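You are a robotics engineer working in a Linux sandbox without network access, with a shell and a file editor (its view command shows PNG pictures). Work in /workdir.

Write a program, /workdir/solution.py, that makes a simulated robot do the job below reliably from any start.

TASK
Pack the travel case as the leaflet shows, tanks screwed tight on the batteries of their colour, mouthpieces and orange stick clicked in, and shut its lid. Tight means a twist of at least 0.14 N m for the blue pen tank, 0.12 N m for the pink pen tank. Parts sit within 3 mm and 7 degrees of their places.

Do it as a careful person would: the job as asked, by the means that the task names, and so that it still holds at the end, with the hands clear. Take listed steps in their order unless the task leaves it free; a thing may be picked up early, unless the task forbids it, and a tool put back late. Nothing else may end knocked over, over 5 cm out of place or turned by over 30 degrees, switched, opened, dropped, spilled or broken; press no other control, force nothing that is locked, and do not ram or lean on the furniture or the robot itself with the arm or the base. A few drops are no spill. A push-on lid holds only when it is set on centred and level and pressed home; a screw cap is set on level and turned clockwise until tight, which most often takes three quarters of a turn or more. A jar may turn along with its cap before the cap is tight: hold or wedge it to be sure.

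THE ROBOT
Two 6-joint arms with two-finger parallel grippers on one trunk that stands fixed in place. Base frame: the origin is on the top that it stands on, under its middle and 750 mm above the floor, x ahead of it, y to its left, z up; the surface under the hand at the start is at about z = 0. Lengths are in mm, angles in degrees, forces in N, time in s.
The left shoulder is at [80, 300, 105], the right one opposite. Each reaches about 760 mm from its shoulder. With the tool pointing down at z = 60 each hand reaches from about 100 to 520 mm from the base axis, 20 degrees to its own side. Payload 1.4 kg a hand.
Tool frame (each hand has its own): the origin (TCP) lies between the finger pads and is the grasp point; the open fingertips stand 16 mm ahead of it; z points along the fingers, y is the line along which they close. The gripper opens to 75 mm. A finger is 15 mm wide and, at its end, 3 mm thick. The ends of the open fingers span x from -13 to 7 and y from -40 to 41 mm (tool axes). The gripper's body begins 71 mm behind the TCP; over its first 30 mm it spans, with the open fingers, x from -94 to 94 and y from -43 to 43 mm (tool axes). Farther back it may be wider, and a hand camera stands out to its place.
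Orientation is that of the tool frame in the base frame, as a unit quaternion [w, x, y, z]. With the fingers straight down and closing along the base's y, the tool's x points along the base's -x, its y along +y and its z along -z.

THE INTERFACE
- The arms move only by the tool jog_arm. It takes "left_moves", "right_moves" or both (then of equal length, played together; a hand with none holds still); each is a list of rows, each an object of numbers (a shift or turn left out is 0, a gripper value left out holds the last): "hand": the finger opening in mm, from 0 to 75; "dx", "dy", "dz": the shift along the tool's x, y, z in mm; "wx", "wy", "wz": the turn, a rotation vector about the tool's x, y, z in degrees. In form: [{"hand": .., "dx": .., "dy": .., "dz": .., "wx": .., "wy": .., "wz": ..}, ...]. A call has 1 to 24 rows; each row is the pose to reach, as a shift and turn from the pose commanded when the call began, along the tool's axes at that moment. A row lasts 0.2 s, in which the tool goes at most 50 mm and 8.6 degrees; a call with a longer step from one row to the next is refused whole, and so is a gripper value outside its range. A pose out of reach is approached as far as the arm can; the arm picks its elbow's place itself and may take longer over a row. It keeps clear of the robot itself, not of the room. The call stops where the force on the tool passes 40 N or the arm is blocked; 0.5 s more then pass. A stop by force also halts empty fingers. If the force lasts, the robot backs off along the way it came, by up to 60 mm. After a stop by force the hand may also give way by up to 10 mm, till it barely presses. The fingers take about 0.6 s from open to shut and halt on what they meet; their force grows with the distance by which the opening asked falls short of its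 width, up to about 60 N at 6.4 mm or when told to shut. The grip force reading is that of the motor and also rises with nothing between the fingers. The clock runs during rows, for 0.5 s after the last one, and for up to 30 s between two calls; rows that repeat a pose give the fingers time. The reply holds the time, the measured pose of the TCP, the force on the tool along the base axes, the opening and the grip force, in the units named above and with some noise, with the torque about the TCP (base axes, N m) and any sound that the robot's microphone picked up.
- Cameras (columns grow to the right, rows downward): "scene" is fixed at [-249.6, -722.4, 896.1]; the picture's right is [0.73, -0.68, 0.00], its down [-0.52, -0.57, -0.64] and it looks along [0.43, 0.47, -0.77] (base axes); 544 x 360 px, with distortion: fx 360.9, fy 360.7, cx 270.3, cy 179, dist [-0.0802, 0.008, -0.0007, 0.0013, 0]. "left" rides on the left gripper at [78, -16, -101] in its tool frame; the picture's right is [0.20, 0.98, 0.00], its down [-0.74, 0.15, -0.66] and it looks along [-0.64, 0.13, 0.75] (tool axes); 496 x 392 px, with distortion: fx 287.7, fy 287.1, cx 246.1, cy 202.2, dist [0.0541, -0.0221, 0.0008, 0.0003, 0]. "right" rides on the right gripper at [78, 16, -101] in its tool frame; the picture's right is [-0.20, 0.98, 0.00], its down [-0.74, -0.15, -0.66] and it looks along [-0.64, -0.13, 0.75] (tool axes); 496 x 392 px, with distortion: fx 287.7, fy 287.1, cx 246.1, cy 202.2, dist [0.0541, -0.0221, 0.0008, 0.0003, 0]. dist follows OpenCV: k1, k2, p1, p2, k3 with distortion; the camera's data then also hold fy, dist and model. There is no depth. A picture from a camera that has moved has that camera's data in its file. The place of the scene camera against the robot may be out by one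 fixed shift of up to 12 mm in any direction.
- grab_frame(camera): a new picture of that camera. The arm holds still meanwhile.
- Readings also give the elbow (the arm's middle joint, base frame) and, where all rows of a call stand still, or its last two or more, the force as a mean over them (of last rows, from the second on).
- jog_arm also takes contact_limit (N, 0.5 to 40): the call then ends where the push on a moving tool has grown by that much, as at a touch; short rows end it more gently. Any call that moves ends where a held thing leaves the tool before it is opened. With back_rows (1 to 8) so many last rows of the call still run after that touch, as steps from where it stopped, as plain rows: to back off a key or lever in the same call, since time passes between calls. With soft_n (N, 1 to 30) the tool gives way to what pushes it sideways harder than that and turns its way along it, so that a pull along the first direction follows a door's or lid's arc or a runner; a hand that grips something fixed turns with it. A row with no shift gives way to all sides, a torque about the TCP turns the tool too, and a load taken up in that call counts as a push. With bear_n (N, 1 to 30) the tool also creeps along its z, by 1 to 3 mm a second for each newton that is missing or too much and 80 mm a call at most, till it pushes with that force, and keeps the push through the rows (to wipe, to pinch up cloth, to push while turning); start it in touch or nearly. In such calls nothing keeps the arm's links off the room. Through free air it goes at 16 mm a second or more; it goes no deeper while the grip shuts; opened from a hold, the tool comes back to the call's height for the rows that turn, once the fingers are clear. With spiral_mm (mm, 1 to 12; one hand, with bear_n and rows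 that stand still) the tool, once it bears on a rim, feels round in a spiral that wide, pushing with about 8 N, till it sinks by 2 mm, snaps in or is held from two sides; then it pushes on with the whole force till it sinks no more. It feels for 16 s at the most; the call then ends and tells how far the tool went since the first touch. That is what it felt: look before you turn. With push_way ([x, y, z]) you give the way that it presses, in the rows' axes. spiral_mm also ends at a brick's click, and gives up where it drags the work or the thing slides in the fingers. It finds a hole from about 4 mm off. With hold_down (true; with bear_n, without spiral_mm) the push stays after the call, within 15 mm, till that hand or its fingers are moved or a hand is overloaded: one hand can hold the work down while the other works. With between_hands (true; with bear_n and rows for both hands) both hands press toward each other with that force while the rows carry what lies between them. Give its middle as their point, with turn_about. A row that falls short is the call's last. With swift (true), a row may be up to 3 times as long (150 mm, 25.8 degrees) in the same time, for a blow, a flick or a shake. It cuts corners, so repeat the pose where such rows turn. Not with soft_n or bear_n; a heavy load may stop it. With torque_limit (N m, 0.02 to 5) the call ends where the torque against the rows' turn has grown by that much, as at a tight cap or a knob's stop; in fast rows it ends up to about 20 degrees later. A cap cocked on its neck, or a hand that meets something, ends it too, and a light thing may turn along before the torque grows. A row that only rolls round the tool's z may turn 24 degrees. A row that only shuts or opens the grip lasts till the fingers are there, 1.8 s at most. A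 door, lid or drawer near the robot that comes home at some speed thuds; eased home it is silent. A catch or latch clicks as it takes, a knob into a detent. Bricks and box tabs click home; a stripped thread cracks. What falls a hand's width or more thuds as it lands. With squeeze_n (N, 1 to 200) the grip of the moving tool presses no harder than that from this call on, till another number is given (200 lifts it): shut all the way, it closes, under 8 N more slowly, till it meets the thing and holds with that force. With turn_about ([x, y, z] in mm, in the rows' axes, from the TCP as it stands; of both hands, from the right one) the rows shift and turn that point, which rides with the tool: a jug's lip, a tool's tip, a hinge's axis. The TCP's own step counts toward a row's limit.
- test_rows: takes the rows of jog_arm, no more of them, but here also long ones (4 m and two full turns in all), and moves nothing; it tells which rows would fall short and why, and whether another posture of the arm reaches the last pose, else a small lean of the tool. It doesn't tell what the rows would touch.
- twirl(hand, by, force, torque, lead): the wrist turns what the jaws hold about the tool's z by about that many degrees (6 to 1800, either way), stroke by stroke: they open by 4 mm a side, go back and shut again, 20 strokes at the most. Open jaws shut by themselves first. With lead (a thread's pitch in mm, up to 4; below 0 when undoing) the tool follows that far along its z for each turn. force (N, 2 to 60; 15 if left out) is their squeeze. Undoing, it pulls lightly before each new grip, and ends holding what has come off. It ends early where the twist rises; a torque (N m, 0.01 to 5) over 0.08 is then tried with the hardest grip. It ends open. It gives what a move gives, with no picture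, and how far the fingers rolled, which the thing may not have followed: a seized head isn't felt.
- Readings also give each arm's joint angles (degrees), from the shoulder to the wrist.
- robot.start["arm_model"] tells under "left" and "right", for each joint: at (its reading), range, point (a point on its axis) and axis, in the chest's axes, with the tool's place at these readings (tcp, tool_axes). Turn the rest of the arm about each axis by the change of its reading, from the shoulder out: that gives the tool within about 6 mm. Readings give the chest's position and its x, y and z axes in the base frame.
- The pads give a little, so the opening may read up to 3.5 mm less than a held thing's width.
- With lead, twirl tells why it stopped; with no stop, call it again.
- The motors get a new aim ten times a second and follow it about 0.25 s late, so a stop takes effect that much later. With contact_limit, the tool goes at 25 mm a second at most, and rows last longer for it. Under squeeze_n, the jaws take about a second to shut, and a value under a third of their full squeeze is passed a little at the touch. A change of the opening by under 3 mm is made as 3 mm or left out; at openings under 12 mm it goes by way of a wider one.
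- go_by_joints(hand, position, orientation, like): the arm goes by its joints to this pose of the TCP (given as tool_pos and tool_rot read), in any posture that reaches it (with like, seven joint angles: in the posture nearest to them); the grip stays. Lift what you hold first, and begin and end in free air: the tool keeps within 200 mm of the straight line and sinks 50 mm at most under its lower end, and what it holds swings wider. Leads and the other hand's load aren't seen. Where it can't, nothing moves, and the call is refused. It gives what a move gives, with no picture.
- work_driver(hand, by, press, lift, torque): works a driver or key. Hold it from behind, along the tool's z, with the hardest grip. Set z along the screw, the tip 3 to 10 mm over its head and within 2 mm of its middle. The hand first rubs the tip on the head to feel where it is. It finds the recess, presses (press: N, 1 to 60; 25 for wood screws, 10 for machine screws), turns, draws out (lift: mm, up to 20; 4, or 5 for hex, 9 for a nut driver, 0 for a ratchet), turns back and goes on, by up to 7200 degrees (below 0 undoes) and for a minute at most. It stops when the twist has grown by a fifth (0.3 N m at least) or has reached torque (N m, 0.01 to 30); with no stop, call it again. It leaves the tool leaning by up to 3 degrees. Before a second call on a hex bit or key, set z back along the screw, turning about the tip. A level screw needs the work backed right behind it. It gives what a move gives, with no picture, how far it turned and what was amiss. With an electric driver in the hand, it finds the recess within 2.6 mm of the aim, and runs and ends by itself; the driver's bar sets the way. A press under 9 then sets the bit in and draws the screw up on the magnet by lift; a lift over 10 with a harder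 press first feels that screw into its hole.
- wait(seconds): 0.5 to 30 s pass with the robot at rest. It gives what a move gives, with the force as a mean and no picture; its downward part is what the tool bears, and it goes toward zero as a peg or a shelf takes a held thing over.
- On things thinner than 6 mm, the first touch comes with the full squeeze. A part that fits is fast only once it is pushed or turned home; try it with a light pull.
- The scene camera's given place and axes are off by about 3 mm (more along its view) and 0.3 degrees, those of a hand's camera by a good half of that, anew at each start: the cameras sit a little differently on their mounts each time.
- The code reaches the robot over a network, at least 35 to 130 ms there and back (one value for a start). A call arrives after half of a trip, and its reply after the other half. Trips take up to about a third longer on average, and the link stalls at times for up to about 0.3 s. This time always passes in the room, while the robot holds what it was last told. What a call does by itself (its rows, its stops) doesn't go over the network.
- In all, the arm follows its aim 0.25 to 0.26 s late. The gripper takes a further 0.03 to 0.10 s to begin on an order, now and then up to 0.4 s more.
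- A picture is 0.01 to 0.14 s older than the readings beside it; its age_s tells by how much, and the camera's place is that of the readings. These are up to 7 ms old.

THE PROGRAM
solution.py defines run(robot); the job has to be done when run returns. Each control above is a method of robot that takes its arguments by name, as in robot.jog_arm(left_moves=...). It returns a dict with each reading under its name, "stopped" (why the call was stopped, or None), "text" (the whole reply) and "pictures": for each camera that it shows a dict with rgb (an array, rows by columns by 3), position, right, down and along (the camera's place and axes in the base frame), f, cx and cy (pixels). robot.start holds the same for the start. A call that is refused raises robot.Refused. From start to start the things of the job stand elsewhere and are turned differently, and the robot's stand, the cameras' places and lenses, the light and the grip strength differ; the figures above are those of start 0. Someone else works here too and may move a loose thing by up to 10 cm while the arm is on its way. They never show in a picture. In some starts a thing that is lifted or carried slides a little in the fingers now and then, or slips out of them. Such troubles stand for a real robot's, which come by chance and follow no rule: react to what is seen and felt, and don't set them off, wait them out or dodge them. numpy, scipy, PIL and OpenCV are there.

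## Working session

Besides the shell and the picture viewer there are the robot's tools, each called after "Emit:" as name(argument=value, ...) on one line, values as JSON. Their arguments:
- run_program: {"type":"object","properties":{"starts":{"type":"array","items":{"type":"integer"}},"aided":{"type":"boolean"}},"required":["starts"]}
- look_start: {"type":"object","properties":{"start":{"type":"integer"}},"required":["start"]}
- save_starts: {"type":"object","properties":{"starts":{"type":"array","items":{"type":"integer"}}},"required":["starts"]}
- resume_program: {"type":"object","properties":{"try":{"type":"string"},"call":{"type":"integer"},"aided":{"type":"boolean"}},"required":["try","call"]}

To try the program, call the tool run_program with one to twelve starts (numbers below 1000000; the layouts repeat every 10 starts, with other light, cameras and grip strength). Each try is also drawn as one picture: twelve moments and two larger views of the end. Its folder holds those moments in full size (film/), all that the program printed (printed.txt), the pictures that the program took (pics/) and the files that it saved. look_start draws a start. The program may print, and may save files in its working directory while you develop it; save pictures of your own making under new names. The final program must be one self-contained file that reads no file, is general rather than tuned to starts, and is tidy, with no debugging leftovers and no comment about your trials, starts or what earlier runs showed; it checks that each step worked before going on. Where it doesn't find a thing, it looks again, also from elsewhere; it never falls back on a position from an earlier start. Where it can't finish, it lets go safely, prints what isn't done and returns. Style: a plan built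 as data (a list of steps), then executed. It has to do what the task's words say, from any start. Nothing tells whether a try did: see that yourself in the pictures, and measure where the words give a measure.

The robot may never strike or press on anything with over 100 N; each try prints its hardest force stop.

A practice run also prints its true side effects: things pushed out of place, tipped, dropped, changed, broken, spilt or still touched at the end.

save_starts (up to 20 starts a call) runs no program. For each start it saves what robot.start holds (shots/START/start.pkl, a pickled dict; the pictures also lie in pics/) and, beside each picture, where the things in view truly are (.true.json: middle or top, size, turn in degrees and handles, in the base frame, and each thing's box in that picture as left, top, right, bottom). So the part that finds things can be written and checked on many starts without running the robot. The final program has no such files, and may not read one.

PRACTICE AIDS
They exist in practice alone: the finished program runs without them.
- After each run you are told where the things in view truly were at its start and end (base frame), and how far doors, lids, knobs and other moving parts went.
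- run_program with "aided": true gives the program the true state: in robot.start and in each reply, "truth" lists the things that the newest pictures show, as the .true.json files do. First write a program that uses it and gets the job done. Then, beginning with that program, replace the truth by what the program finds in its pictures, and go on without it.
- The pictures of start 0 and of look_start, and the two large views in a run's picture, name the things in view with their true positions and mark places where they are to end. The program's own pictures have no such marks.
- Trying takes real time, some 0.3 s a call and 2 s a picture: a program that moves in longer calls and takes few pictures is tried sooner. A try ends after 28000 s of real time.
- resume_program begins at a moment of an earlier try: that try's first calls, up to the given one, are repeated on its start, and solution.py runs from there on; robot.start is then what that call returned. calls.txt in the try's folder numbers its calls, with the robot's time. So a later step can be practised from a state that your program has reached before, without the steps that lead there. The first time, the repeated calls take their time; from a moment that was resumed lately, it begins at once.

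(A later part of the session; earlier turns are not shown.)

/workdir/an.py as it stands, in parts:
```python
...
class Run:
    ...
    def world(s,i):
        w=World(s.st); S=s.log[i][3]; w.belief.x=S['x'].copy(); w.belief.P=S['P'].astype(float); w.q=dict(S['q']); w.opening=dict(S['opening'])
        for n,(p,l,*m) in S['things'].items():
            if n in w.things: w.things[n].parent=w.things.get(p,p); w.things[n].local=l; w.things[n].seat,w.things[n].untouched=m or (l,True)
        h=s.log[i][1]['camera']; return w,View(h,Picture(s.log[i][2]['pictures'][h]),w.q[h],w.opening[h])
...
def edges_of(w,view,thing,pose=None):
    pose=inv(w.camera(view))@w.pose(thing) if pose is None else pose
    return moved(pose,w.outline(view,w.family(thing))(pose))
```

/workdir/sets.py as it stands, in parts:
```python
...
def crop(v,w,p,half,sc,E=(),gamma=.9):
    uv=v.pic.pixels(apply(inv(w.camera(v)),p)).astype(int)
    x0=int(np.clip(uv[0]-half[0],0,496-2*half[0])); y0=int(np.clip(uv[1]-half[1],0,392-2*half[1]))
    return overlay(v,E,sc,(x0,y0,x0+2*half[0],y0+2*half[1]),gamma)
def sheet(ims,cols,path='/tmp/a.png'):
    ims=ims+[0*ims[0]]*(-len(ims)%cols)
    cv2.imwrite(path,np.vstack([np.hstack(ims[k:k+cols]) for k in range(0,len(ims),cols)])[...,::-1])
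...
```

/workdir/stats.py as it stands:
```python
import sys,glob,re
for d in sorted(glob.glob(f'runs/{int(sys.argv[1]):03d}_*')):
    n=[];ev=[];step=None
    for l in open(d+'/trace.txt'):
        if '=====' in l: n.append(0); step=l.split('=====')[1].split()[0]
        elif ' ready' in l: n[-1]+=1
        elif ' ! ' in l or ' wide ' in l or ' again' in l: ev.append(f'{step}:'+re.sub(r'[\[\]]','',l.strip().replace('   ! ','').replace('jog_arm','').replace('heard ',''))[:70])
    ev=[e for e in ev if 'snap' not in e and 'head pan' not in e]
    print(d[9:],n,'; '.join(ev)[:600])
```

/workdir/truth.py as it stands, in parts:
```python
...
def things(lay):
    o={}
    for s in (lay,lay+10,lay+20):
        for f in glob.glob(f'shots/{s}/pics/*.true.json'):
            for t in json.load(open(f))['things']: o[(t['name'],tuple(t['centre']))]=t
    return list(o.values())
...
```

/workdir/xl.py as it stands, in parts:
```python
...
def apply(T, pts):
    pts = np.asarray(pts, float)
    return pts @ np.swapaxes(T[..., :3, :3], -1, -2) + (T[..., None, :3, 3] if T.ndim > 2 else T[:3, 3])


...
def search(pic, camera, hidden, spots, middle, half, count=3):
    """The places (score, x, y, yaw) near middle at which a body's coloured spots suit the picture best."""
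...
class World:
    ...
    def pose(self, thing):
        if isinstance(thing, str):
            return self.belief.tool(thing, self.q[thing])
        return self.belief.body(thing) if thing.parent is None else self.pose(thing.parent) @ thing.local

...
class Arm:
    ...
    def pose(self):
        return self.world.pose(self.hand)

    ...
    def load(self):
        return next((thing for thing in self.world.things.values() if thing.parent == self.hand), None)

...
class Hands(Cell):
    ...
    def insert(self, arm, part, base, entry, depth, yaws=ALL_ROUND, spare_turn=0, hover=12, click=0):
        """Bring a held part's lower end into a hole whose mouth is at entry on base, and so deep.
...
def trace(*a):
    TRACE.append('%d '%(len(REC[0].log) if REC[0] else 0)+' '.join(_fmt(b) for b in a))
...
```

```bash
cd /workdir; python3 stats.py 28; grep -n "=====" runs/028_start40/trace.txt | tail -3; sed -n '/pack coil 3/,$p' runs/028_start40/trace.txt | grep -v "head pan" | cut -c1-200 | head -70
```

```text
start40 [0, 1, 0, 1, 1, 0, 1, 1, 1, 1, 1, 1, 4, 1, 1, 1, 1, 0] 0:25 wide pen parts holder 0.20 75 1.56; 0:29 wide pen parts holder 0.20 67 0.29; 0:33 wide pen parts holder 0.17 67 0.75; 0:36 wide pen parts holder 0.19 56 2.17; 0:39 wide pen parts holder 0.26 86 1.06; 0:42 wide pen parts holder 0.37 54 1.67; 0:45 wide pen parts holder 0.82 438 1.16; 17:722 again no room to set the coil 4; 17:740 again no room to set the coil 4; 17:756 again no room to set the coil 4; 17:772 again no room to set the coil 4
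start41 [0, 1, 0, 1, 1, 0, 1, 1, 1, 1, 2, 1, 3, 1, 1, 1, 1, 1, 1, 1, 1, 1, 0] 22:851  thud
start42 [0, 1, 0, 1, 1, 0, 1, 1, 1, 1, 1, 1, 1, 1, 1, 1, 1, 1, 1, 1, 1, 1, 0] 22:768  stopped stopped in row 3 (right hand): the held thing left the to; 22:768 again the right arm stopped in row 3 (right hand): the held thing ; 22:775  thud; 22:781 wide case 0.00 0 0.00
start43 [0, 1, 0, 1, 1, 0, 1, 1, 1, 1, 1, 1, 2, 1, 1, 1, 1, 1, 1, 1, 1, 4] 21:794 again the red refill isn't in its place; 21:841 again the red refill isn't in its place; 21:882 again the red refill isn't in its place; 21:923 again the red refill isn't in its place
start44 [0, 1, 0, 1, 1, 0, 1, 1, 1, 1, 1, 1, 1, 1, 1, 1, 1, 1, 1, 1, 1, 1, 0] 22:821  thud
start45 [0, 1, 0, 2, 1, 0, 2, 1, 1, 1, 1, 1, 1, 1, 1, 1, 1, 1, 1, 1, 1, 2, 0] 21:778  right hand out of reach, approached as far as the arm can row 3 (; 21:779  right hand out of reach, approached as far as the arm can row 1 (; 22:806  thud
start46 [0, 1, 0, 1, 1, 0, 1, 1, 1, 1, 1, 1, 2, 1, 1, 1, 1, 1, 2, 1, 1, 1, 0] 22:837  thud; 22:838  left hand out of reach, approached as far as the arm can row 1 (r; 22:840 again the left hand was held up on its way; 22:851 wide case 0.00 0 0.00
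start47 [0, 1, 0, 1, 1, 0, 1, 1, 1, 1, 1, 1, 2, 1, 1, 1, 23] 16:651 again the coil 3 isn't in its place; 16:843 again the coil 3 doesn't go in; 16:861 again no room to set the coil 3; 16:877 again no room to set the coil 3
start48 [0, 1, 0, 1, 1, 0, 1, 1, 1, 1, 1, 1, 1, 1, 1, 1, 1, 1, 1, 1, 1, 1, 0] 
start49 [0, 1, 0, 1, 1, 0, 1, 1, 1, 1, 1, 1, 1, 1, 1, 1, 1, 1, 1, 1, 1, 1, 0] 22:787  thud
414:657 ===== 15 pack coil 2
432:687 ===== 16 pack coil 3
450:712 ===== 17 pack coil 4
687 ===== 16 pack coil 3
690 sight refill holder 0.80 284 1.39 [194.42 -487.98 273.57]
690 part coil 3 0.50 21 [-0.24 0.02 -0.01 -0.07 -0.17 0.00]
692 sight refill holder 0.78 270 1.06 [194.45 -488.06 273.60]
692 part coil 3 0.77 37 [0.05 0.05 0.00 0.04 0.10 0.00]
694 grip coil 3 9.60
695 sight refill holder 0.82 244 1.44 [194.52 -487.88 273.72]
697 load coil 3 0.97 37 [0.13 -0.04 -0.00 0.27 -0.75 -0.01] [0.56 -0.15 31.32] [0.65 0.27 -57.30]
700 sight case 0.93 149 2.03 [218.67 -235.45 274.61]
700 load coil 3 0.90 35 [0.20 -0.04 0.23 0.05 -1.15 -0.01] [0.48 -0.06 31.55] [1.05 0.05 -57.29]
702 sight case 0.97 114 1.93 [218.67 -235.45 274.61]
704 ready
705 sunk [1.14 0.74 -5.13] [-2.30 -0.10 0.50]
705 sunk [1.14 0.74 -5.13] [-2.30 -0.10 0.50]
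706 sunk [0.66 1.10 -11.05] [0.90 0.70 2.70]
706 sunk [0.66 1.10 -11.05] [0.90 0.70 2.70]
712 sight case 0.91 172 1.37 [218.68 -235.44 274.62]
712 placed coil 3 1.00 44 [1.03 0.41 1.46 -0.84 -0.51 -0.00]
712 ===== 17 pack coil 4
715 sight refill holder 0.84 226 1.46 [194.54 -488.21 273.60]
715 part coil 4 0.60 25 [0.33 -0.21 0.01 -0.02 0.35 -0.00]
717 sight refill holder 0.84 193 1.17 [194.47 -488.14 273.60]
717 part coil 4 0.56 27 [0.02 0.03 0.00 0.18 0.07 -0.00]
719 grip coil 4 9.60
720 sight refill holder 0.85 192 1.35 [194.28 -488.04 273.62]
722 load coil 4 0.94 32 [-0.22 0.05 -0.11 -0.00 -0.73 -0.00] [-0.85 0.05 28.61] [1.18 -0.00 -57.29]
722 again no room to set the coil 4
732 sight case 0.98 354 1.03 [218.69 -235.44 274.60]
734 sight case 1.00 229 1.01 [218.71 -235.42 274.61]
737 sight refill holder 0.96 389 0.93 [194.37 -487.93 273.56]
739 sight refill holder 0.97 308 1.39 [194.42 -487.88 273.63]
740 again no room to set the coil 4
748 sight case 0.98 339 0.62 [218.75 -235.41 274.61]
750 sight case 1.00 213 1.37 [218.73 -235.42 274.62]
753 sight refill holder 0.96 389 0.75 [194.47 -487.93 273.61]
755 sight refill holder 0.97 306 1.56 [194.48 -487.83 273.68]
756 again no room to set the coil 4
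764 sight case 0.99 303 1.48 [218.75 -235.44 274.62]
766 sight case 1.00 208 1.58 [218.73 -235.42 274.62]
769 sight refill holder 0.95 388 1.16 [194.44 -487.74 273.69]
771 sight refill holder 0.99 299 1.19 [194.49 -487.72 273.71]
772 again no room to set the coil 4
```

```bash
cd /workdir && sed -n '/pack coil 2/,$p' runs/028_start47/trace.txt | grep -v "head pan" | cut -c1-200 | head -90; cat an.py sets.py
```

```text
591 ===== 15 pack coil 2
593 sight refill holder 0.82 306 1.69 [216.43 199.55 94.45]
593 part coil 2 0.68 30 [0.07 -0.10 0.00 0.05 -0.08 0.00]
595 sight refill holder 0.78 254 2.52 [216.23 199.42 94.43]
595 part coil 2 0.50 24 [0.11 0.39 -0.02 -0.20 0.21 0.00]
600 grip coil 2 9.80
601 sight refill holder 0.78 258 1.37 [216.18 199.48 94.43]
603 load coil 2 0.80 32 [0.16 0.05 0.06 0.14 -1.19 0.01] [0.16 -0.01 31.19] [1.30 0.14 -57.29]
605 sight case 0.88 176 1.73 [199.37 -65.31 87.61]
605 load coil 2 0.88 35 [0.10 -0.00 0.04 -0.02 -0.69 -0.00] [0.29 0.00 31.17] [0.80 -0.02 -57.29]
607 sight case 0.82 139 2.04 [199.37 -65.28 87.61]
612 ready
613 sunk [-1.07 1.28 -4.16] [1.90 -5.20 1.30]
613 sunk [-1.07 1.28 -4.16] [1.90 -5.20 1.30]
614 sunk [-1.72 1.08 -8.00] [0.10 -2.60 1.00]
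614 sunk [-1.72 1.08 -8.00] [0.10 -2.60 1.00]
615 sunk [-1.54 1.16 -9.27] [-0.10 2.60 0.50]
621 sight case 0.98 130 0.98 [199.41 -65.28 87.60]
621 placed coil 2 0.77 34 [0.11 0.62 1.90 -0.08 -0.62 -0.00]
621 ===== 16 pack coil 3
623 sight refill holder 0.86 363 1.25 [216.13 199.70 94.51]
623 part coil 3 0.68 30 [-0.12 -0.07 0.00 0.17 0.15 0.00]
625 sight refill holder 0.84 290 1.57 [216.18 199.65 94.50]
625 part coil 3 0.48 23 [0.14 0.39 -0.02 -0.24 0.27 -0.00]
630 grip coil 3 9.80
631 sight refill holder 0.89 305 2.68 [215.89 199.57 94.34]
633 slid? coil 3 0.59 24 0.71 42 [3.36 8.43 0.23 0.05 -0.05 -1.88]
633 load coil 3 0.71 42 [3.36 8.43 0.23 0.05 -0.05 -1.88] [5.28 -0.25 40.28] [-2.17 0.05 -57.26]
635 sight case 0.94 182 1.25 [199.38 -65.24 87.61]
635 slid? coil 3 0.36 21 0.54 40 [2.57 4.05 0.05 0.02 -0.04 -6.40]
635 load coil 3 0.36 21 [0.57 -0.11 0.46 0.01 -0.04 -0.13] [5.82 -0.38 40.74] [-2.13 0.06 -57.26]
637 sight case 0.93 165 1.52 [199.38 -65.24 87.61]
638 ready
639 sunk [-1.06 1.31 -4.89] [1.60 -5.50 2.70]
639 sunk [-1.06 1.31 -4.89] [1.60 -5.50 2.70]
640 sunk [-2.15 0.58 -8.58] [0.00 -2.00 3.70]
640 sunk [-2.15 0.58 -8.58] [0.00 -2.00 3.70]
641 sunk [-2.19 1.14 -8.78] [-1.40 5.00 2.00]
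647 sight case 0.88 213 2.07 [199.38 -65.23 87.62]
647 placed coil 3 0.52 24 [0.07 -0.45 2.42 0.90 -0.10 -0.00]
649 sight case 0.93 257 1.34 [199.25 -65.20 87.64]
649 placed coil 3 0.67 20 [-1.18 0.47 5.67 -0.04 -1.08 -0.00]
651 sight case 0.78 134 1.34 [199.22 -65.21 87.64]
651 placed coil 3 0.55 26 [-0.26 0.08 3.17 -0.94 0.19 0.00]
651 again the coil 3 isn't in its place
662 sight case 0.99 362 2.21 [199.11 -65.21 87.63]
664 sight case 0.91 264 1.73 [199.17 -65.22 87.64]
667 sight refill holder 0.93 304 0.69 [215.87 199.50 94.41]
669 sight refill holder 0.88 423 1.61 [216.03 199.48 94.37]
672 sight case 0.93 141 1.25 [199.13 -65.26 87.65]
672 part coil 3 0.52 24 [0.34 -0.08 -0.01 0.16 0.28 -0.00]
674 sight case 0.95 124 1.86 [199.15 -65.25 87.65]
674 part coil 3 0.50 24 [0.44 0.64 -0.02 -0.18 0.41 -0.00]
681 grip coil 3 9.80
682 sight case 0.77 146 1.87 [199.18 -65.10 87.61]
684 slid? coil 3 0.54 20 0.60 27 [7.96 3.40 0.10 0.55 0.01 7.48]
684 load coil 3 0.54 20 [0.93 -0.09 0.78 0.01 -2.50 0.02] [-0.67 -0.09 30.41] [2.94 0.01 -57.22]
686 sight case 0.86 204 1.85 [199.48 -65.09 87.67]
686 slid? coil 3 0.57 21 0.76 32 [3.70 -3.24 -0.20 -0.39 -0.03 -18.59]
686 load coil 3 0.76 32 [3.70 -3.24 -0.20 -0.39 -0.03 -18.59] [9.27 0.33 25.64] [-17.85 -0.38 -54.45]
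688 sight case 0.97 126 1.62 [199.68 -65.15 87.64]
691 ready
692 sunk [-0.10 -0.02 -2.32] [-0.10 -1.20 4.00]
692 sunk [-0.10 -0.02 -2.32] [-0.10 -1.20 4.00]
693 sunk [-2.71 -0.25 -5.75] [-0.50 0.20 3.90]
693 sunk [-2.71 -0.25 -5.75] [-0.50 0.20 3.90]
694 sunk [-2.67 -1.07 -5.91] [-2.00 3.70 4.70]
696 sight case 0.97 122 2.64 [199.53 -65.13 87.64]
697 ready
698 sunk [0.34 -0.05 -2.86] [-0.30 -0.10 3.20]
698 sunk [0.34 -0.05 -2.86] [-0.30 -0.10 3.20]
699 sunk [-0.18 -0.51 -4.40] [0.30 -1.60 5.50]
699 sunk [-0.18 -0.51 -4.40] [0.30 -1.60 5.50]
700 sunk [-0.53 -1.37 -4.64] [-0.50 -0.90 8.20]
702 sight case 0.97 108 0.83 [199.51 -65.14 87.64]
702 load coil 3 0.73 30 [-0.63 0.16 -0.48 -0.38 0.81 0.44] [8.85 0.66 25.02] [-18.61 -0.88 -54.19]
703 ready
704 sunk [-0.24 0.27 -3.51] [-0.70 -0.10 3.00]
704 sunk [-0.24 0.27 -3.51] [-0.70 -0.10 3.00]
705 sunk [-0.61 0.49 -4.13] [0.30 -2.00 7.40]
705 sunk [-0.61 0.49 -4.13] [0.30 -2.00 7.40]
706 sunk [-0.91 1.79 -4.36] [-0.30 4.80 4.30]
710 ready
711 sunk [1.39 0.30 -3.71] [-1.00 -0.50 1.50]
711 sunk [1.39 0.30 -3.71] [-1.00 -0.50 1.50]
712 sunk [1.23 0.62 -3.95] [-0.20 -0.80 5.80]
712 sunk [1.23 0.62 -3.95] [-0.20 -0.80 5.80]
713 sunk [0.94 1.01 -4.39] [-0.40 2.80 5.90]
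716 ready
717 sunk [-0.41 1.03 -3.69] [0.80 -0.30 2.80]
from ld import *
class Run:
    def __init__(s,n,start=None):
        s.d=glob.glob(f'runs/{int(n):03d}_*'+('' if start is None else f'start{start}'))[0]; s.st,s.log=pickle.load(open(s.d+'/log.pkl','rb'))
        s.pics=[i for i,e in enumerate(s.log) if e[0]=='grab_frame' and e[1]['camera']!='scene']
    def world(s,i):
        w=World(s.st); S=s.log[i][3]; w.belief.x=S['x'].copy(); w.belief.P=S['P'].astype(float); w.q=dict(S['q']); w.opening=dict(S['opening'])
        for n,(p,l,*m) in S['things'].items():
            if n in w.things: w.things[n].parent=w.things.get(p,p); w.things[n].local=l; w.things[n].seat,w.things[n].untouched=m or (l,True)
        h=s.log[i][1]['camera']; return w,View(h,Picture(s.log[i][2]['pictures'][h]),w.q[h],w.opening[h])
    def rgb(s,i): return s.log[i][2]['pictures'][s.log[i][1]['camera']]['rgb']
def overlay(view,fits,sc=2,crop=None,gamma=.75):
    "fits: list of camera-frame edge arrays; green = matched, red = not"
    im=cv2.resize((255*(view.pic.rgb/255)**gamma).astype(np.uint8),None,fx=sc,fy=sc,interpolation=cv2.INTER_CUBIC)
    for E in fits:
        if not len(E): continue
        uv=view.pic.pixels(E[:,:3]); t,n,w=find_edges(view.pic,E,2); ok=(w>0)&(np.abs(np.sum((t-uv)*n,1))<.8)
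        for p,o in zip(uv,ok):
            x,y=np.rint((p+.5)*sc-.5).astype(int); im[max(y,0):y+1+(sc>2),max(x,0):x+1+(sc>2)]=(0,255,0) if o else (255,0,0)
    if crop: im=im[crop[1]*sc:crop[3]*sc,crop[0]*sc:crop[2]*sc]
    return im
def edges_of(w,view,thing,pose=None):
    pose=inv(w.camera(view))@w.pose(thing) if pose is None else pose
    return moved(pose,w.outline(view,w.family(thing))(pose))
# picture sets of the stick and plug steps
from an import *
def steps(r):
    L=[l.split() for l in open(r.d+'/trace.txt') if ' ===== ' in l]
    return {' '.join(l[3:]):[i for i in r.pics if int(l[0])<=i<(int(L[k+1][0]) if k+1<len(L) else 10**6)] for k,l in enumerate(L)}
def runs(*ns):
    for n in ns:
        for d in sorted(glob.glob(f'runs/{n:03d}_*')): yield n,int(d.split('start')[1]),Run(n,int(d.split('start')[1]))
def crop(v,w,p,half,sc,E=(),gamma=.9):
    uv=v.pic.pixels(apply(inv(w.camera(v)),p)).astype(int)
    x0=int(np.clip(uv[0]-half[0],0,496-2*half[0])); y0=int(np.clip(uv[1]-half[1],0,392-2*half[1]))
    return overlay(v,E,sc,(x0,y0,x0+2*half[0],y0+2*half[1]),gamma)
def sheet(ims,cols,path='/tmp/a.png'):
    ims=ims+[0*ims[0]]*(-len(ims)%cols)
    cv2.imwrite(path,np.vstack([np.hstack(ims[k:k+cols]) for k in range(0,len(ims),cols)])[...,::-1])
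def cached(*tags):
    st,L=pickle.load(open('/tmp/set.pkl','rb'))
    for tag,n,s,i,S,h,pic,tr in L:
        if tag in tags:
            r=Run.__new__(Run); r.st=st; r.log={i:['',{'camera':h},{'pictures':{h:pic}},S]}; w,v=r.world(i); yield tag,n,s,i,w,v,tr
def residuals(w,v,thing,reach=4):
    "mean residual in mm (+ = picture's edge lies outside the model's) for each straight edge"
    pose=inv(w.camera(v))@w.pose(thing); E=w.outline(v,[(thing,np.eye(4))])(pose); out={}
    if not len(E): return out
    C=moved(pose,E); t,n,wt=find_edges(v.pic,C,reach); d=np.sum((t-v.pic.pixels(C[:,:3]))*n,1)*C[:,2]/v.pic.f[0]
    for e,dd,ww in zip(E,d,wt):
        k=int(np.abs(e[3:6]).argmax()); key='xyz'[k]+':'+','.join('%+.0f'%(abs(e[j]) if j==1 and k==1 else e[j]) for j in range(3) if j!=k)
        if ww>0: out.setdefault(key,[]).append(dd)
    return {k:np.median(x) for k,x in out.items() if len(x)>=2}
```

```bash
cd /workdir && cat > /tmp/a.py <<'E'
import sys; sys.path.insert(0,'/workdir')
from sets import *
r=Run(28,47)
ims=[]
for i in [i for i in r.pics if 622<=i<=690]:
    w,v=r.world(i); t=w.things['coil 3']
    tr=[(x['name'],x.get('middle') or x.get('centre') or x) for x in r.log[i][2].get('truth',[]) if 'coil' in x['name']] if isinstance(r.log[i][2].get('truth'),list) else r.log[i][2].get('truth')
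    print(i,v.hand,getattr(t.parent,'name',t.parent),apply(w.pose(t),13*Z).round(1),str(tr)[:260])
    if i in (624,630,632,634,636,646,648,650,671,681,683,685): ims.append(crop(v,w,apply(w.pose(t),13*Z),(55,55),3,[edges_of(w,v,t)]))
sheet(ims,4)
E
python3 /tmp/a.py
```

```text
622 left refill holder [215.3 222.6  18. ] [('brass pen coil', [137.0, -153.0, 24.0]), ('brass pen coil', [139.0, -123.0, 24.0]), ('brass pen coil', [222.0, 217.0, 18.0]), ('brass pen coil', [220.0, 263.0, 18.0])]
624 left refill holder [215.4 222.6  18. ] [('brass pen coil', [137.0, -153.0, 24.0]), ('brass pen coil', [139.0, -123.0, 24.0]), ('brass pen coil', [222.0, 217.0, 18.0]), ('brass pen coil', [220.0, 263.0, 18.0])]
630 left refill holder [215.5 222.6  18. ] [('brass pen coil', [137.0, -153.0, 24.0]), ('brass pen coil', [139.0, -123.0, 24.0]), ('brass pen coil', [223.0, 217.0, 18.0]), ('brass pen coil', [220.0, 263.0, 18.0])]
632 left left [215.  222.2  40.7] [('brass pen coil', [137.0, -153.0, 24.0]), ('brass pen coil', [139.0, -123.0, 24.0]), ('brass pen coil', [223.0, 216.0, 41.0]), ('brass pen coil', [220.0, 263.0, 18.0])]
634 left left [139.7 -86.1  49.2] [('brass pen coil', [137.0, -153.0, 24.0]), ('brass pen coil', [139.0, -123.0, 24.0]), ('brass pen coil', [140.0, -94.0, 58.0])]
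636 left left [139.5 -88.2  36.8] [('brass pen coil', [137.0, -153.0, 24.0]), ('brass pen coil', [139.0, -123.0, 24.0]), ('brass pen coil', [140.0, -94.0, 45.0])]
646 left case [140.4 -86.8  24. ] [('brass pen coil', [137.0, -153.0, 24.0]), ('brass pen coil', [139.0, -123.0, 24.0]), ('brass pen coil', [140.0, -87.0, 28.0])]
648 left case [140.4 -86.8  24. ] [('brass pen coil', [137.0, -153.0, 24.0]), ('brass pen coil', [139.0, -123.0, 24.0]), ('brass pen coil', [140.0, -87.0, 28.0])]
650 left case [140.3 -86.8  24. ] [('brass pen coil', [137.0, -153.0, 24.0]), ('brass pen coil', [139.0, -123.0, 24.0]), ('brass pen coil', [140.0, -87.0, 28.0])]
661 right case [140.2 -87.1  27.2] [('brass pen coil', [137.0, -153.0, 24.0]), ('brass pen coil', [139.0, -123.0, 24.0]), ('brass pen coil', [140.0, -87.0, 28.0])]
663 right case [140.1 -87.1  27.2] [('brass pen coil', [137.0, -153.0, 24.0]), ('brass pen coil', [139.0, -123.0, 24.0]), ('brass pen coil', [140.0, -87.0, 28.0])]
666 left case [140.1 -87.1  27.2] [('brass pen coil', [137.0, -153.0, 24.0]), ('brass pen coil', [139.0, -123.0, 24.0]), ('brass pen coil', [140.0, -87.0, 28.0]), ('brass pen coil', [220.0, 263.0, 18.0])]
668 left case [140.1 -87.1  27.2] [('brass pen coil', [137.0, -153.0, 24.0]), ('brass pen coil', [139.0, -123.0, 24.0]), ('brass pen coil', [140.0, -87.0, 28.0]), ('brass pen coil', [220.0, 263.0, 18.0])]
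671 left case [140.1 -87.1  27.2] [('brass pen coil', [137.0, -153.0, 24.0]), ('brass pen coil', [139.0, -123.0, 24.0]), ('brass pen coil', [140.0, -87.0, 28.0])]
673 left case [140.1 -87.1  27.2] [('brass pen coil', [137.0, -153.0, 24.0]), ('brass pen coil', [139.0, -123.0, 24.0]), ('brass pen coil', [140.0, -87.0, 28.0])]
681 left case [140.1 -87.1  27.2] [('brass pen coil', [137.0, -153.0, 24.0]), ('brass pen coil', [139.0, -123.0, 24.0]), ('brass pen coil', [141.0, -86.0, 28.0])]
683 left left [139.3 -86.6  46.7] [('brass pen coil', [137.0, -153.0, 24.0]), ('brass pen coil', [139.0, -123.0, 24.0]), ('brass pen coil', [141.0, -87.0, 47.0])]
685 left left [140.5 -87.4  48. ] [('brass pen coil', [137.0, -153.0, 24.0]), ('brass pen coil', [139.0, -123.0, 24.0]), ('brass pen coil', [141.0, -87.0, 49.0])]
687 left left [142.1 -86.8  36.4] [('brass pen coil', [137.0, -153.0, 24.0]), ('brass pen coil', [139.0, -123.0, 24.0]), ('brass pen coil', [142.0, -93.0, 34.0])]
```

View /tmp/a.png

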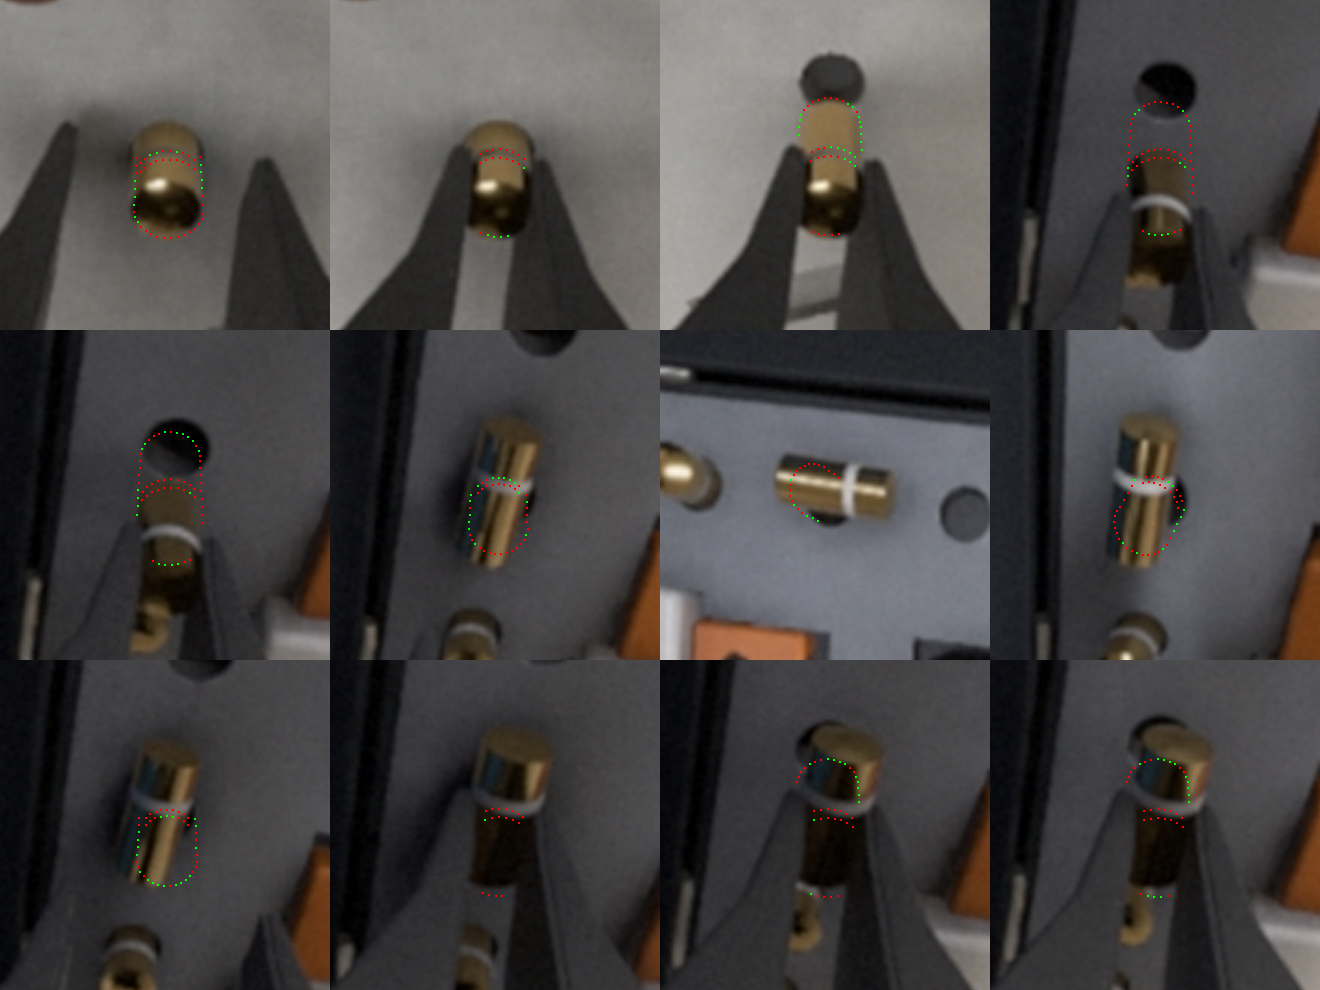

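```bash
cd /workdir && cat scan.py; grep -h "slid?" runs/028_start*/trace.txt | awk '{ if ($0 ~ /slid\?/) print }' | wc -l; for s in 40 41 42 43 44 45 46 47 48 49; do python3 - $s <<'E'
import sys,re
s=sys.argv[1]
L=open(f'/workdir/runs/028_start{s}/trace.txt').read().split('\n')
for a,b in zip(L,L[1:]):
    if ' slid? ' in a:
        m=re.search(r'slid\? (.*?) ([\d.]+) (\d+) ([\d.]+) (\d+) \[(.*)\]',a); f,c,f2,c2=float(m[2]),int(m[3]),float(m[4]),int(m[5])
        if f2>0.7 and c2>1.15*c+4: print(s,a[:150])
E
done
```

```text
import sys,glob,re,pickle,numpy as np
for d in sorted(glob.glob(f'runs/{int(sys.argv[1]):03d}_*')):
    st,log=pickle.load(open(d+'/log.pkl','rb')); seen={}; ev=[]
    for i,e in enumerate(log):
        for t in e[2].get('truth',[]) if e[0]=='grab_frame' else []:
            if t['name'] in('travel case','pen parts holder','refill holder','travel case leaflet','green towel','blue staff t-shirt'):
                p=np.array(t['centre'][:2]+[t.get('yaw',0)])
                if t['name'] in seen and np.abs(p-seen[t['name']]).max()>1.5: ev.append(f"{i} {t['name']} {p-seen[t['name']]}")
                if t['name'] not in seen or np.abs(p-seen[t['name']]).max()>1.5: seen[t['name']]=p
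    for l in open(d+'/trace.txt'):
        if ' load ' in l:
            v=[float(x) for x in re.findall(r'-?\d+\.\d+',l)]
            if 'wall plug' not in l and (v[0]<.6 or np.abs(v[1:4]).max()>1.0 or np.abs(v[4:7]).max()>2.5): ev.append(l.split(']')[0].replace('load ',''))
    print(d[9:],'; '.join(ev)[:500])
49
40 274 slid? pink battery 0.70 122 0.78 153 [-3.41 -0.73 0.79 -0.96 0.61 -0.78]
40 299 slid? pink battery 0.37 65 0.73 121 [1.17 -2.56 -0.06 0.08 0.28 0.24]
41 152 slid? blue battery 0.29 50 0.72 124 [-0.21 -4.92 0.43 -0.45 0.21 0.81]
42 148 slid? blue battery 0.57 87 0.87 138 [1.05 -7.66 -0.48 0.41 -0.54 2.49]
42 274 slid? pink battery 0.59 90 0.79 120 [0.83 -7.18 -0.11 0.11 -0.56 1.74]
42 385 slid? pink battery 0.68 99 0.87 132 [-0.02 0.08 0.26 0.02 0.31 0.04]
45 150 slid? blue battery 0.62 97 0.83 120 [-0.03 -5.47 0.06 -0.06 -0.26 1.20]
46 280 slid? pink battery 0.63 113 0.85 148 [-0.47 -4.92 0.42 -0.42 0.53 0.35]
46 662 slid? coil 3 0.66 25 0.75 43 [3.30 9.09 -0.44 -0.34 0.02 -1.59]
46 692 slid? coil 4 0.64 23 0.75 41 [3.17 8.84 -0.42 -0.40 -0.01 -2.55]
47 531 slid? wall plug 0.55 48 0.73 68 [-0.18 4.58 0.20 -0.03 1.90 2.20]
47 633 slid? coil 3 0.59 24 0.71 42 [3.36 8.43 0.23 0.05 -0.05 -1.88]
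47 686 slid? coil 3 0.57 21 0.76 32 [3.70 -3.24 -0.20 -0.39 -0.03 -18.59]
47 744 slid? coil 3 0.33 9 0.85 33 [1.32 -1.74 -0.03 -0.23 0.19 -8.14]
47 811 slid? coil 3 0.54 15 0.80 32 [2.31 -0.86 0.15 0.08 -0.27 -11.23]
48 291 slid? pink battery 0.66 121 0.82 156 [-1.27 -5.25 0.22 -0.19 -0.30 2.57]
49 146 slid? blue battery 0.49 87 0.82 143 [-0.78 -6.06 -0.58 0.55 -0.74 1.77]
```

```bash
cd /workdir && sed -n '/pack the red refill/,$p' runs/028_start43/trace.txt | grep -v "head pan" | cut -c1-200 | head -44;  sed -n '/pack the red refill/,/shut the lid/p' runs/028_start45/trace.txt | grep -v "head pan" | cut -c1-260; sed -n '/shut the lid/,$p' runs/028_start42/trace.txt | grep -v "head pan" | cut -c1-260; sed -n '/shut the lid/,$p' runs/028_start46/trace.txt | grep -v "head pan" | cut -c1-260
```

```text
763 ===== 21 pack the red refill
765 sight refill holder 0.97 189 1.49 [202.11 -501.80 269.40]
765 part red refill 0.91 50 [0.16 0.06 0.01 -0.33 0.25 -0.00]
767 sight refill holder 0.96 130 1.04 [202.11 -501.69 269.39]
767 part red refill 0.93 53 [0.23 0.02 0.02 -0.48 0.29 -0.00]
775 grip red refill 13.30
776 sight refill holder 1.00 121 1.31 [202.17 -501.91 269.43]
778 load red refill 0.91 61 [0.20 -0.07 0.06 0.33 -0.24 0.01] [-0.52 -0.29 48.55] [0.43 0.33 -57.30]
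780 sight case 0.98 131 1.61 [190.47 -233.49 271.23]
780 slid? red refill 0.00 0 0.00 0 [0.00 0.00 0.00 0.00 0.00 0.00]
780 load red refill 0.00 0 [0.00 0.00 0.00 0.00 0.00 0.00] [-0.56 -0.00 48.49] [0.19 0.00 -57.30]
782 sight case 1.00 124 0.98 [190.48 -233.49 271.23]
782 ready
783 sunk [-0.20 0.28 -5.78] [0.40 -1.30 0.60]
783 sunk [-0.20 0.28 -5.78] [0.40 -1.30 0.60]
784 sunk [-0.18 0.02 -16.16] [0.50 -1.70 4.90]
784 sunk [-0.18 0.02 -16.16] [0.50 -1.70 4.90]
790 sight case 1.00 137 0.70 [190.47 -233.48 271.22]
790 placed red refill 0.00 0 [0.00 0.00 0.00 0.00 0.00 0.00]
792 sight case 0.96 179 0.51 [190.47 -233.48 271.22]
792 placed red refill 1.00 10 [-0.25 -0.10 -0.34 1.32 -0.68 -0.00]
794 sight case 0.99 179 0.54 [190.47 -233.48 271.22]
794 placed red refill 0.00 0 [0.00 0.00 0.00 0.00 0.00 0.00]
794 again the red refill isn't in its place
805 sight case 0.96 313 1.46 [190.43 -233.52 271.21]
807 sight case 0.98 236 1.43 [190.45 -233.49 271.21]
810 sight case 1.00 135 1.19 [190.44 -233.51 271.21]
810 part red refill 0.00 0 [0.00 0.00 0.00 0.00 0.00 0.00]
812 sight case 1.00 102 1.43 [190.45 -233.51 271.21]
812 part red refill 0.00 0 [0.00 0.00 0.00 0.00 0.00 0.00]
816 grip red refill 12.90
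817 sight case 1.00 110 1.89 [190.87 -233.58 271.20]
819 slid? red refill 0.00 0 0.00 0 [0.00 0.00 0.00 0.00 0.00 0.00]
819 load red refill 0.00 0 [0.00 0.00 0.00 0.00 0.00 0.00] [0.63 0.00 48.36] [-0.24 -0.00 -57.30]
821 sight case 0.99 115 1.74 [190.67 -233.34 271.16]
821 slid? red refill 0.00 0 0.00 0 [0.00 0.00 0.00 0.00 0.00 0.00]
821 load red refill 0.00 0 [0.00 0.00 0.00 0.00 0.00 0.00] [0.63 0.00 48.36] [-0.24 -0.00 -57.30]
823 sight case 0.99 129 1.44 [190.68 -233.39 271.14]
829 ready
830 sunk [-0.12 -0.34 -6.50] [-0.30 1.00 1.00]
830 sunk [-0.12 -0.34 -6.50] [-0.30 1.00 1.00]
831 sunk [-0.01 0.19 -16.44] [0.50 -0.20 3.60]
831 sunk [-0.01 0.19 -16.44] [0.50 -0.20 3.60]
837 sight case 1.00 117 1.21 [190.63 -233.33 271.14]
754 ===== 21 pack the red refill
756 sight refill holder 0.98 186 1.23 [217.81 -483.43 272.05]
756 part red refill 0.93 51 [0.22 0.11 0.01 -0.30 0.16 0.00]
758 sight refill holder 0.98 126 2.77 [217.99 -483.36 272.12]
758 part red refill 0.93 55 [0.23 0.11 0.02 -0.65 0.12 -0.00]
762 grip red refill 12.90
763 sight refill holder 0.99 126 1.23 [217.91 -483.14 272.14]
765 load red refill 0.93 62 [-0.34 -0.06 -0.23 0.30 -0.37 -0.01] [0.02 -0.26 47.79] [0.31 0.30 -57.30]
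767 sight case 0.99 158 1.62 [217.54 -236.83 263.30]
767 load red refill 1.00 11 [-0.30 0.03 -0.18 -0.17 -0.84 0.00] [-0.27 0.14 47.85] [0.78 -0.17 -57.29]
769 sight case 1.00 153 2.90 [217.50 -236.86 263.30]
776 ready
777 sunk [0.40 -0.32 -5.78] [0.70 0.90 0.30]
777 sunk [0.40 -0.32 -5.78] [0.70 0.90 0.30]
778    ! jog_arm [[right hand out of reach, approached as far as the arm can row 3 (row 3: the arm would meet the robot's body; short by 4.0 mm and 0.0 degrees)]]
778 sunk [-0.50 -0.20 -9.79] [-0.40 0.90 -0.40]
778 sunk [-0.50 -0.20 -9.79] [-0.40 0.90 -0.40]
779    ! jog_arm [[right hand out of reach, approached as far as the arm can row 1 (row 1: the arm would meet the robot's body; short by 4.0 mm and 0.0 degrees)]]
779 sunk [-0.50 -0.20 -9.79] [0.00 -0.90 1.00]
781 sight case 1.00 146 0.86 [217.47 -236.86 263.29]
788 ready
789 sunk [0.23 -0.29 -5.65] [-0.50 -0.40 0.60]
789 sunk [0.23 -0.29 -5.65] [-0.50 -0.40 0.60]
790 sunk [-0.04 0.14 -16.53] [-1.70 -1.40 5.60]
790 sunk [-0.04 0.14 -16.53] [-1.70 -1.40 5.60]
796 sight case 1.00 146 1.77 [217.42 -236.88 263.28]
796 placed red refill 0.71 5 [-0.07 0.02 -0.08 0.28 0.07 0.00]
798 sight case 0.98 201 2.09 [217.43 -236.83 263.30]
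798 placed red refill 0.79 30 [-0.25 -0.31 -0.34 1.00 -0.76 0.00]
798 ===== 22 shut the lid
761 ===== 22 shut the lid
761 lid 19.66 right [-1 46 0 1] 25
768    ! jog_arm [[stopped stopped in row 3 (right hand): the held thing left the tool; the commanded pose is now the measured one]]
768 again the right arm stopped in row 3 (right hand): the held thing left the tool; the commanded pose is now the measured one
775    ! jog_arm [[heard thud]]
781 wide case 0.00 0 0.00
786 lid seen 0 1.00 106 [-0.61 1.32 -2.46 -0.02 0.48 -0.21]
786 lid seen 4 1.00 106 [-0.54 1.39 -2.96 3.50 0.30 -0.18]
786 lid seen 8 1.00 107 [-0.35 1.52 -3.47 6.92 0.13 -0.17]
786 lid seen 12 0.54 66 [0.26 -1.58 -0.00 0.30 -0.01 -0.20]
786 lid seen 16 0.57 69 [0.28 -2.29 0.00 0.67 0.02 -0.19]
830 ===== 22 shut the lid
830 lid 17.67 left [-1 30 0 1] 18
837    ! jog_arm [[heard thud]]
838    ! jog_arm [[left hand out of reach, approached as far as the arm can row 1 (row 1: the arm would meet the robot's body; short by 4.0 mm and 0.0 degrees)]]
840 again the left hand was held up on its way
851 wide case 0.00 0 0.00
854 lid seen 0 1.00 62 [0.12 -0.46 -1.03 0.19 -0.06 0.11]
854 lid seen 4 0.81 72 [0.05 -1.04 -2.08 1.27 0.02 0.25]
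854 lid seen 8 0.71 63 [-0.00 -2.14 -2.39 2.97 0.15 0.37]
854 lid seen 12 0.47 41 [0.20 0.16 0.03 -0.04 0.06 0.78]
854 lid seen 16 0.48 43 [0.21 0.08 0.02 0.35 0.09 0.97]
```

```bash
cd /workdir && sed -n '/screw the blue/,/start the pink/p' runs/028_start42/trace.txt | grep -v "head pan\|twist" | cut -c1-200; cat bias.py
```

```text
69 ===== 2 screw the blue tank tight
69 meet 88.30 21.56 38
72 load blue battery 0.90 125 [-0.25 -0.07 0.24 -0.05 -0.12 -0.00] [-0.09 -0.17 108.20] [-0.01 0.13 -57.30]
75 offered 0.93 214 [-0.56 0.57 0.08 1.00 0.29 0.01]
77 offered 0.95 216 [-0.13 0.21 -0.44 0.67 0.23 0.01]
79 offered 0.94 204 [0.04 -0.11 -0.04 0.47 0.20 0.02]
83 grip blue battery 12.60
86 load blue battery 0.84 159 [-0.24 0.39 -0.17 0.52 0.07 0.29] [-45.00 0.26 -0.12] [57.30 0.29 0.32]
90 grip blue tank 12.60
98 load blue battery 0.88 148 [-0.21 0.51 -0.01 0.67 0.13 0.54] [-44.97 0.21 0.09] [57.30 0.53 0.25]
103 grip blue tank 12.60
111 load blue battery 0.87 146 [-0.50 0.62 0.50 0.81 0.00 0.61] [-45.24 0.28 0.50] [57.30 0.61 0.39]
116 grip blue tank 12.60
124 load blue battery 0.84 141 [-0.26 0.37 0.56 0.50 0.03 0.90] [-45.00 -0.24 0.58] [57.29 0.90 0.36]
128 grip blue tank 12.60
136 load blue battery 0.85 148 [-0.63 0.51 0.61 0.67 -0.13 1.04] [-45.34 -0.18 0.51] [57.29 1.03 0.52]
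140 grip blue tank 12.60
148 slid? blue battery 0.57 87 0.87 138 [1.05 -7.66 -0.48 0.41 -0.54 2.49]
148 load blue battery 0.87 138 [1.05 -7.66 -0.48 0.41 -0.54 2.49] [-43.83 0.79 -9.11] [57.22 0.48 3.01]
151 grip blue tank 12.90
156 load blue battery 0.76 91 [-0.44 0.07 -0.37 0.51 0.14 -0.06] [-3.72 -0.78 105.95] [0.15 0.51 -57.30]
156 ===== 3 stand the blue pen back
158 sight pen parts holder 0.99 352 1.48 [213.29 -242.49 95.72]
158 load blue battery 0.91 107 [-0.59 0.14 -0.18 -0.04 0.04 -0.12] [-4.04 0.20 106.13] [0.25 -0.04 -57.30]
160 sight pen parts holder 0.98 331 1.61 [213.20 -242.52 95.71]
163 ready
164 sunk [0.06 0.50 -6.27] [1.30 0.20 2.00]
164 sunk [0.06 0.50 -6.27] [1.30 0.20 2.00]
165 sunk [-1.20 0.61 -16.10] [1.00 0.70 2.50]
165 sunk [-1.20 0.61 -16.10] [1.00 0.70 2.50]
171 sight pen parts holder 0.98 331 1.54 [213.22 -242.47 95.76]
171 placed blue battery 0.94 125 [-0.39 0.29 0.08 -0.06 -0.18 -0.00]
171 ===== 4 start the pink tank on its battery
# bias.py RUN PART : believed minus true centre (case frame) of a held part at the pictures of its lay step
from an import *
import sys
run=int(sys.argv[1]); key=sys.argv[2]
NAMES={'wall plug':[('wall plug','white wall plug',23),('stick','orange charging stick',19)],'car plug':[('car plug','short car plug',25)],
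 'pink pen':[('pink battery','pink pen battery',37),('pink tank','pink pen tank',22.5)],'blue pen':[('blue battery','blue pen battery',37),('blue tank','blue pen tank',22.5)]}[key]
for d in sorted(glob.glob(f'runs/{run:03d}_*')):
    s=int(d.split('start')[1]); r=Run(run,s); L=[l.split() for l in open(d+'/trace.txt') if '=====' in l]
    k=[j for j,l in enumerate(L) if ' '.join(l[3:])=='pack the '+key]
    if not k: continue
    a=int(L[k[0]][0]); b=int(L[k[0]+1][0]) if k[0]+1<len(L) else len(r.log); out=[]
    for i in [i for i in r.pics if a<=i<b]:
        w,v=r.world(i); tr={t['name']:t for t in r.log[i][2]['truth']}
        p=w.things[NAMES[0][0]]
        if p.parent!=v.hand or 'travel case' not in tr or w.pose(p)[2,3]>70 or abs(w.pose(p)[2,2])>.5: continue
        C=frame(vec(*tr['travel case']['centre'])*vec(1,1,0))@spin(Z,tr['travel case']['yaw']); row=[]
        for n,tn,z in NAMES:
            if tn in tr: row.append(apply(inv(w.pose(w.things['case']))@w.pose(w.things[n]),z*Z)-apply(inv(C),vec(*tr[tn]['centre'])))
        out.append('%d '%i+' '.join(np.array2string(x,precision=1) for x in row)+' z%.0f'%w.pose(p)[2,3])
        if len(out)==int(sys.argv[3]): break
    print(s,' | '.join(out))
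```

```bash
cd /workdir && cat > moved.py <<'E'
import sys,glob,re,pickle,numpy as np
for d in sorted(glob.glob(f'runs/{int(sys.argv[1]):03d}_*')):
    st,log=pickle.load(open(d+'/log.pkl','rb')); seen={}; ev=[]
    for i,e in enumerate(log):
        for t in e[2].get('truth',[]) if e[0]=='grab_frame' else []:
            if t['name'] in('travel case','pen parts holder','refill holder','travel case leaflet','green towel','blue staff t-shirt'):
                p=np.array(t['centre'][:2]+[t.get('yaw',0)])
                if t['name'] in seen and np.abs((p-seen[t['name']]+180)%360-180).max()>1.5: ev.append(f"{i} {t['name']} {p-seen[t['name']]}")
                if t['name'] not in seen or np.abs(p-seen[t['name']]).max()>1.5: seen[t['name']]=p
    print(d[9:],'; '.join(ev)[:300])
E
python3 moved.py 28; python3 bias.py 28 "wall plug" 3 | cut -c1-220; sed -n '/pack the wall plug/,/pack coil 1/p' runs/028_start40/trace.txt | grep -v "head pan\|sight" | cut -c1-200
```

```text
start40 
start41 
start42 
start43 
start44 
start45 
start46 
start47 
start48 
start49 
40 617 [-0.5 -1.2 -1.3] [ 0.4 -0.6 -0.2] z53 | 619 [-0.9 -0.3 -0.7] [-0.4 -0.4  1.3] z37 | 626 [ 0.1 -0.1 -1.7] [ 0.9 -0.5  0.4] z25
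41 611 [-0.5 -0.4 -2. ] [ 0.4 -0.9  0.3] z53 | 613 [-0.8  0.3 -1.3] [-0.4 -0.1  0.5] z36 | 626 [-0.3  0.6 -1.7] [ 0.6 -0.2 -0.8] z24
42 529 [-0.4  0.8 -0.7] [ 0.3  0.7 -0.7] z52 | 531 [-0.2 -0.4 -1.6] [ 0.2 -0.3 -0.6] z38 | 540 [-0.4  0.6 -0.2] [ 0.3  0.6 -0.1] z24
43 557 [-1.  -0.9 -1.1] z54 | 559 [-1.2  0.7 -1.8] z38 | 570 [-0.5 -0.3 -1.3] z25
44 562 [-1.8 -0.7 -1.2] [-0.9  0.3 -0.2] z57 | 564 [-1.1 -0.9 -2.4] [-0.6  0.3 -0.3] z33 | 577 [-0.9 -0.1 -1.3] [-0.  -0.1 -1.3] z25
45 550 [-1.5 -1.5 -1.4] z56 | 552 [-0.5  0.2 -1.7] z35 | 558 [-1.2 -0.  -1.5] z24
46 578 [-1.8 -1.2 -0.8] [-1.  -0.2  0.2] z54 | 580 [-0.8 -0.5 -0.6] [-0.4 -0.4  1.6] z37 | 593 [-1.1 -0.2 -1.8] [-0.3  0.6 -1.7] z25
47 551 [-0.2  0.9 -0.7] [ 0.6  1.  -0.9] z56 | 553 [-1.  -0.1 -1. ] [-0.6 -1.3 -1.6] z35 | 561 [-0.7  0.7 -0.2] [0.1 0.4 0.1] z24
48 579 [-0.7 -0.8 -1.4] z56 | 581 [-1.2 -0.2 -1.1] z36 | 591 [-0.4 -0.5 -1.3] z25
49 540 [ 1.2 -1.  -1. ] z54 | 542 [-0.6 -0.7 -0.6] z36 | 552 [ 0.6 -0.3 -0.4] z27
590 ===== 13 pack the wall plug
592 part wall plug 0.79 110 [-0.22 -0.09 -0.00 -0.59 -0.65 -0.04]
594 part wall plug 0.80 110 [-0.22 -0.20 -0.01 -0.67 -0.99 0.09]
596 grip wall plug 9.00
599 load wall plug 0.95 83 [0.05 -0.04 -0.07 -0.12 -0.10 0.61] [-0.81 0.09 75.15] [0.44 -0.12 -57.30]
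599 meet 48.22 30.04 56
601 load wall plug 0.99 86 [0.09 -0.01 0.11 -0.01 -0.78 -0.29] [-1.54 0.01 75.31] [1.12 -0.01 -57.29]
604 offered 0.88 99 [-1.08 0.99 -0.50 0.63 0.63 -0.36]
606 offered 0.90 98 [0.03 -0.26 0.16 0.89 0.49 -0.41]
608 offered 0.70 76 [0.73 0.79 -0.90 0.67 -0.27 -0.15]
610 grip wall plug 29.40
615 load wall plug 0.80 78 [-0.68 -0.02 -0.13 -0.62 1.92 0.48] [-30.24 -0.19 17.93] [57.25 0.46 -2.42]
618 load wall plug 0.96 97 [-0.33 -0.16 -0.75 0.11 2.66 0.79] [-29.78 -0.58 17.69] [57.21 0.80 -3.16]
620 load wall plug 0.87 84 [-0.58 -0.05 -0.45 -0.38 1.82 0.27] [-30.16 -0.14 17.56] [57.25 0.26 -2.31]
621 ready
624 dip -4.35
625 cornered [-0.19 -1.16 1.77]
626 at [[-0.11 -0.00 2.27] [-0.11 -0.11 2.49]] [0.10 0.70 0.90]
626 at [[-0.11 -0.00 2.27] [-0.11 -0.11 2.49]] [0.10 0.70 0.90]
627 load wall plug 0.97 56 [-0.62 -0.17 -0.49 -0.14 1.33 0.31] [-30.26 -0.31 17.27] [57.27 0.30 -1.83]
627 at [[-0.47 0.01 2.66] [-0.48 0.22 2.20]] [0.10 0.70 0.90]
627 at [[-0.47 0.01 2.66] [-0.48 0.22 2.20]] [0.10 0.70 0.90]
633 placed wall plug 0.99 90 [-0.29 0.39 -0.26 -0.03 -2.27 0.49]
633 ===== 14 pack coil 1
```

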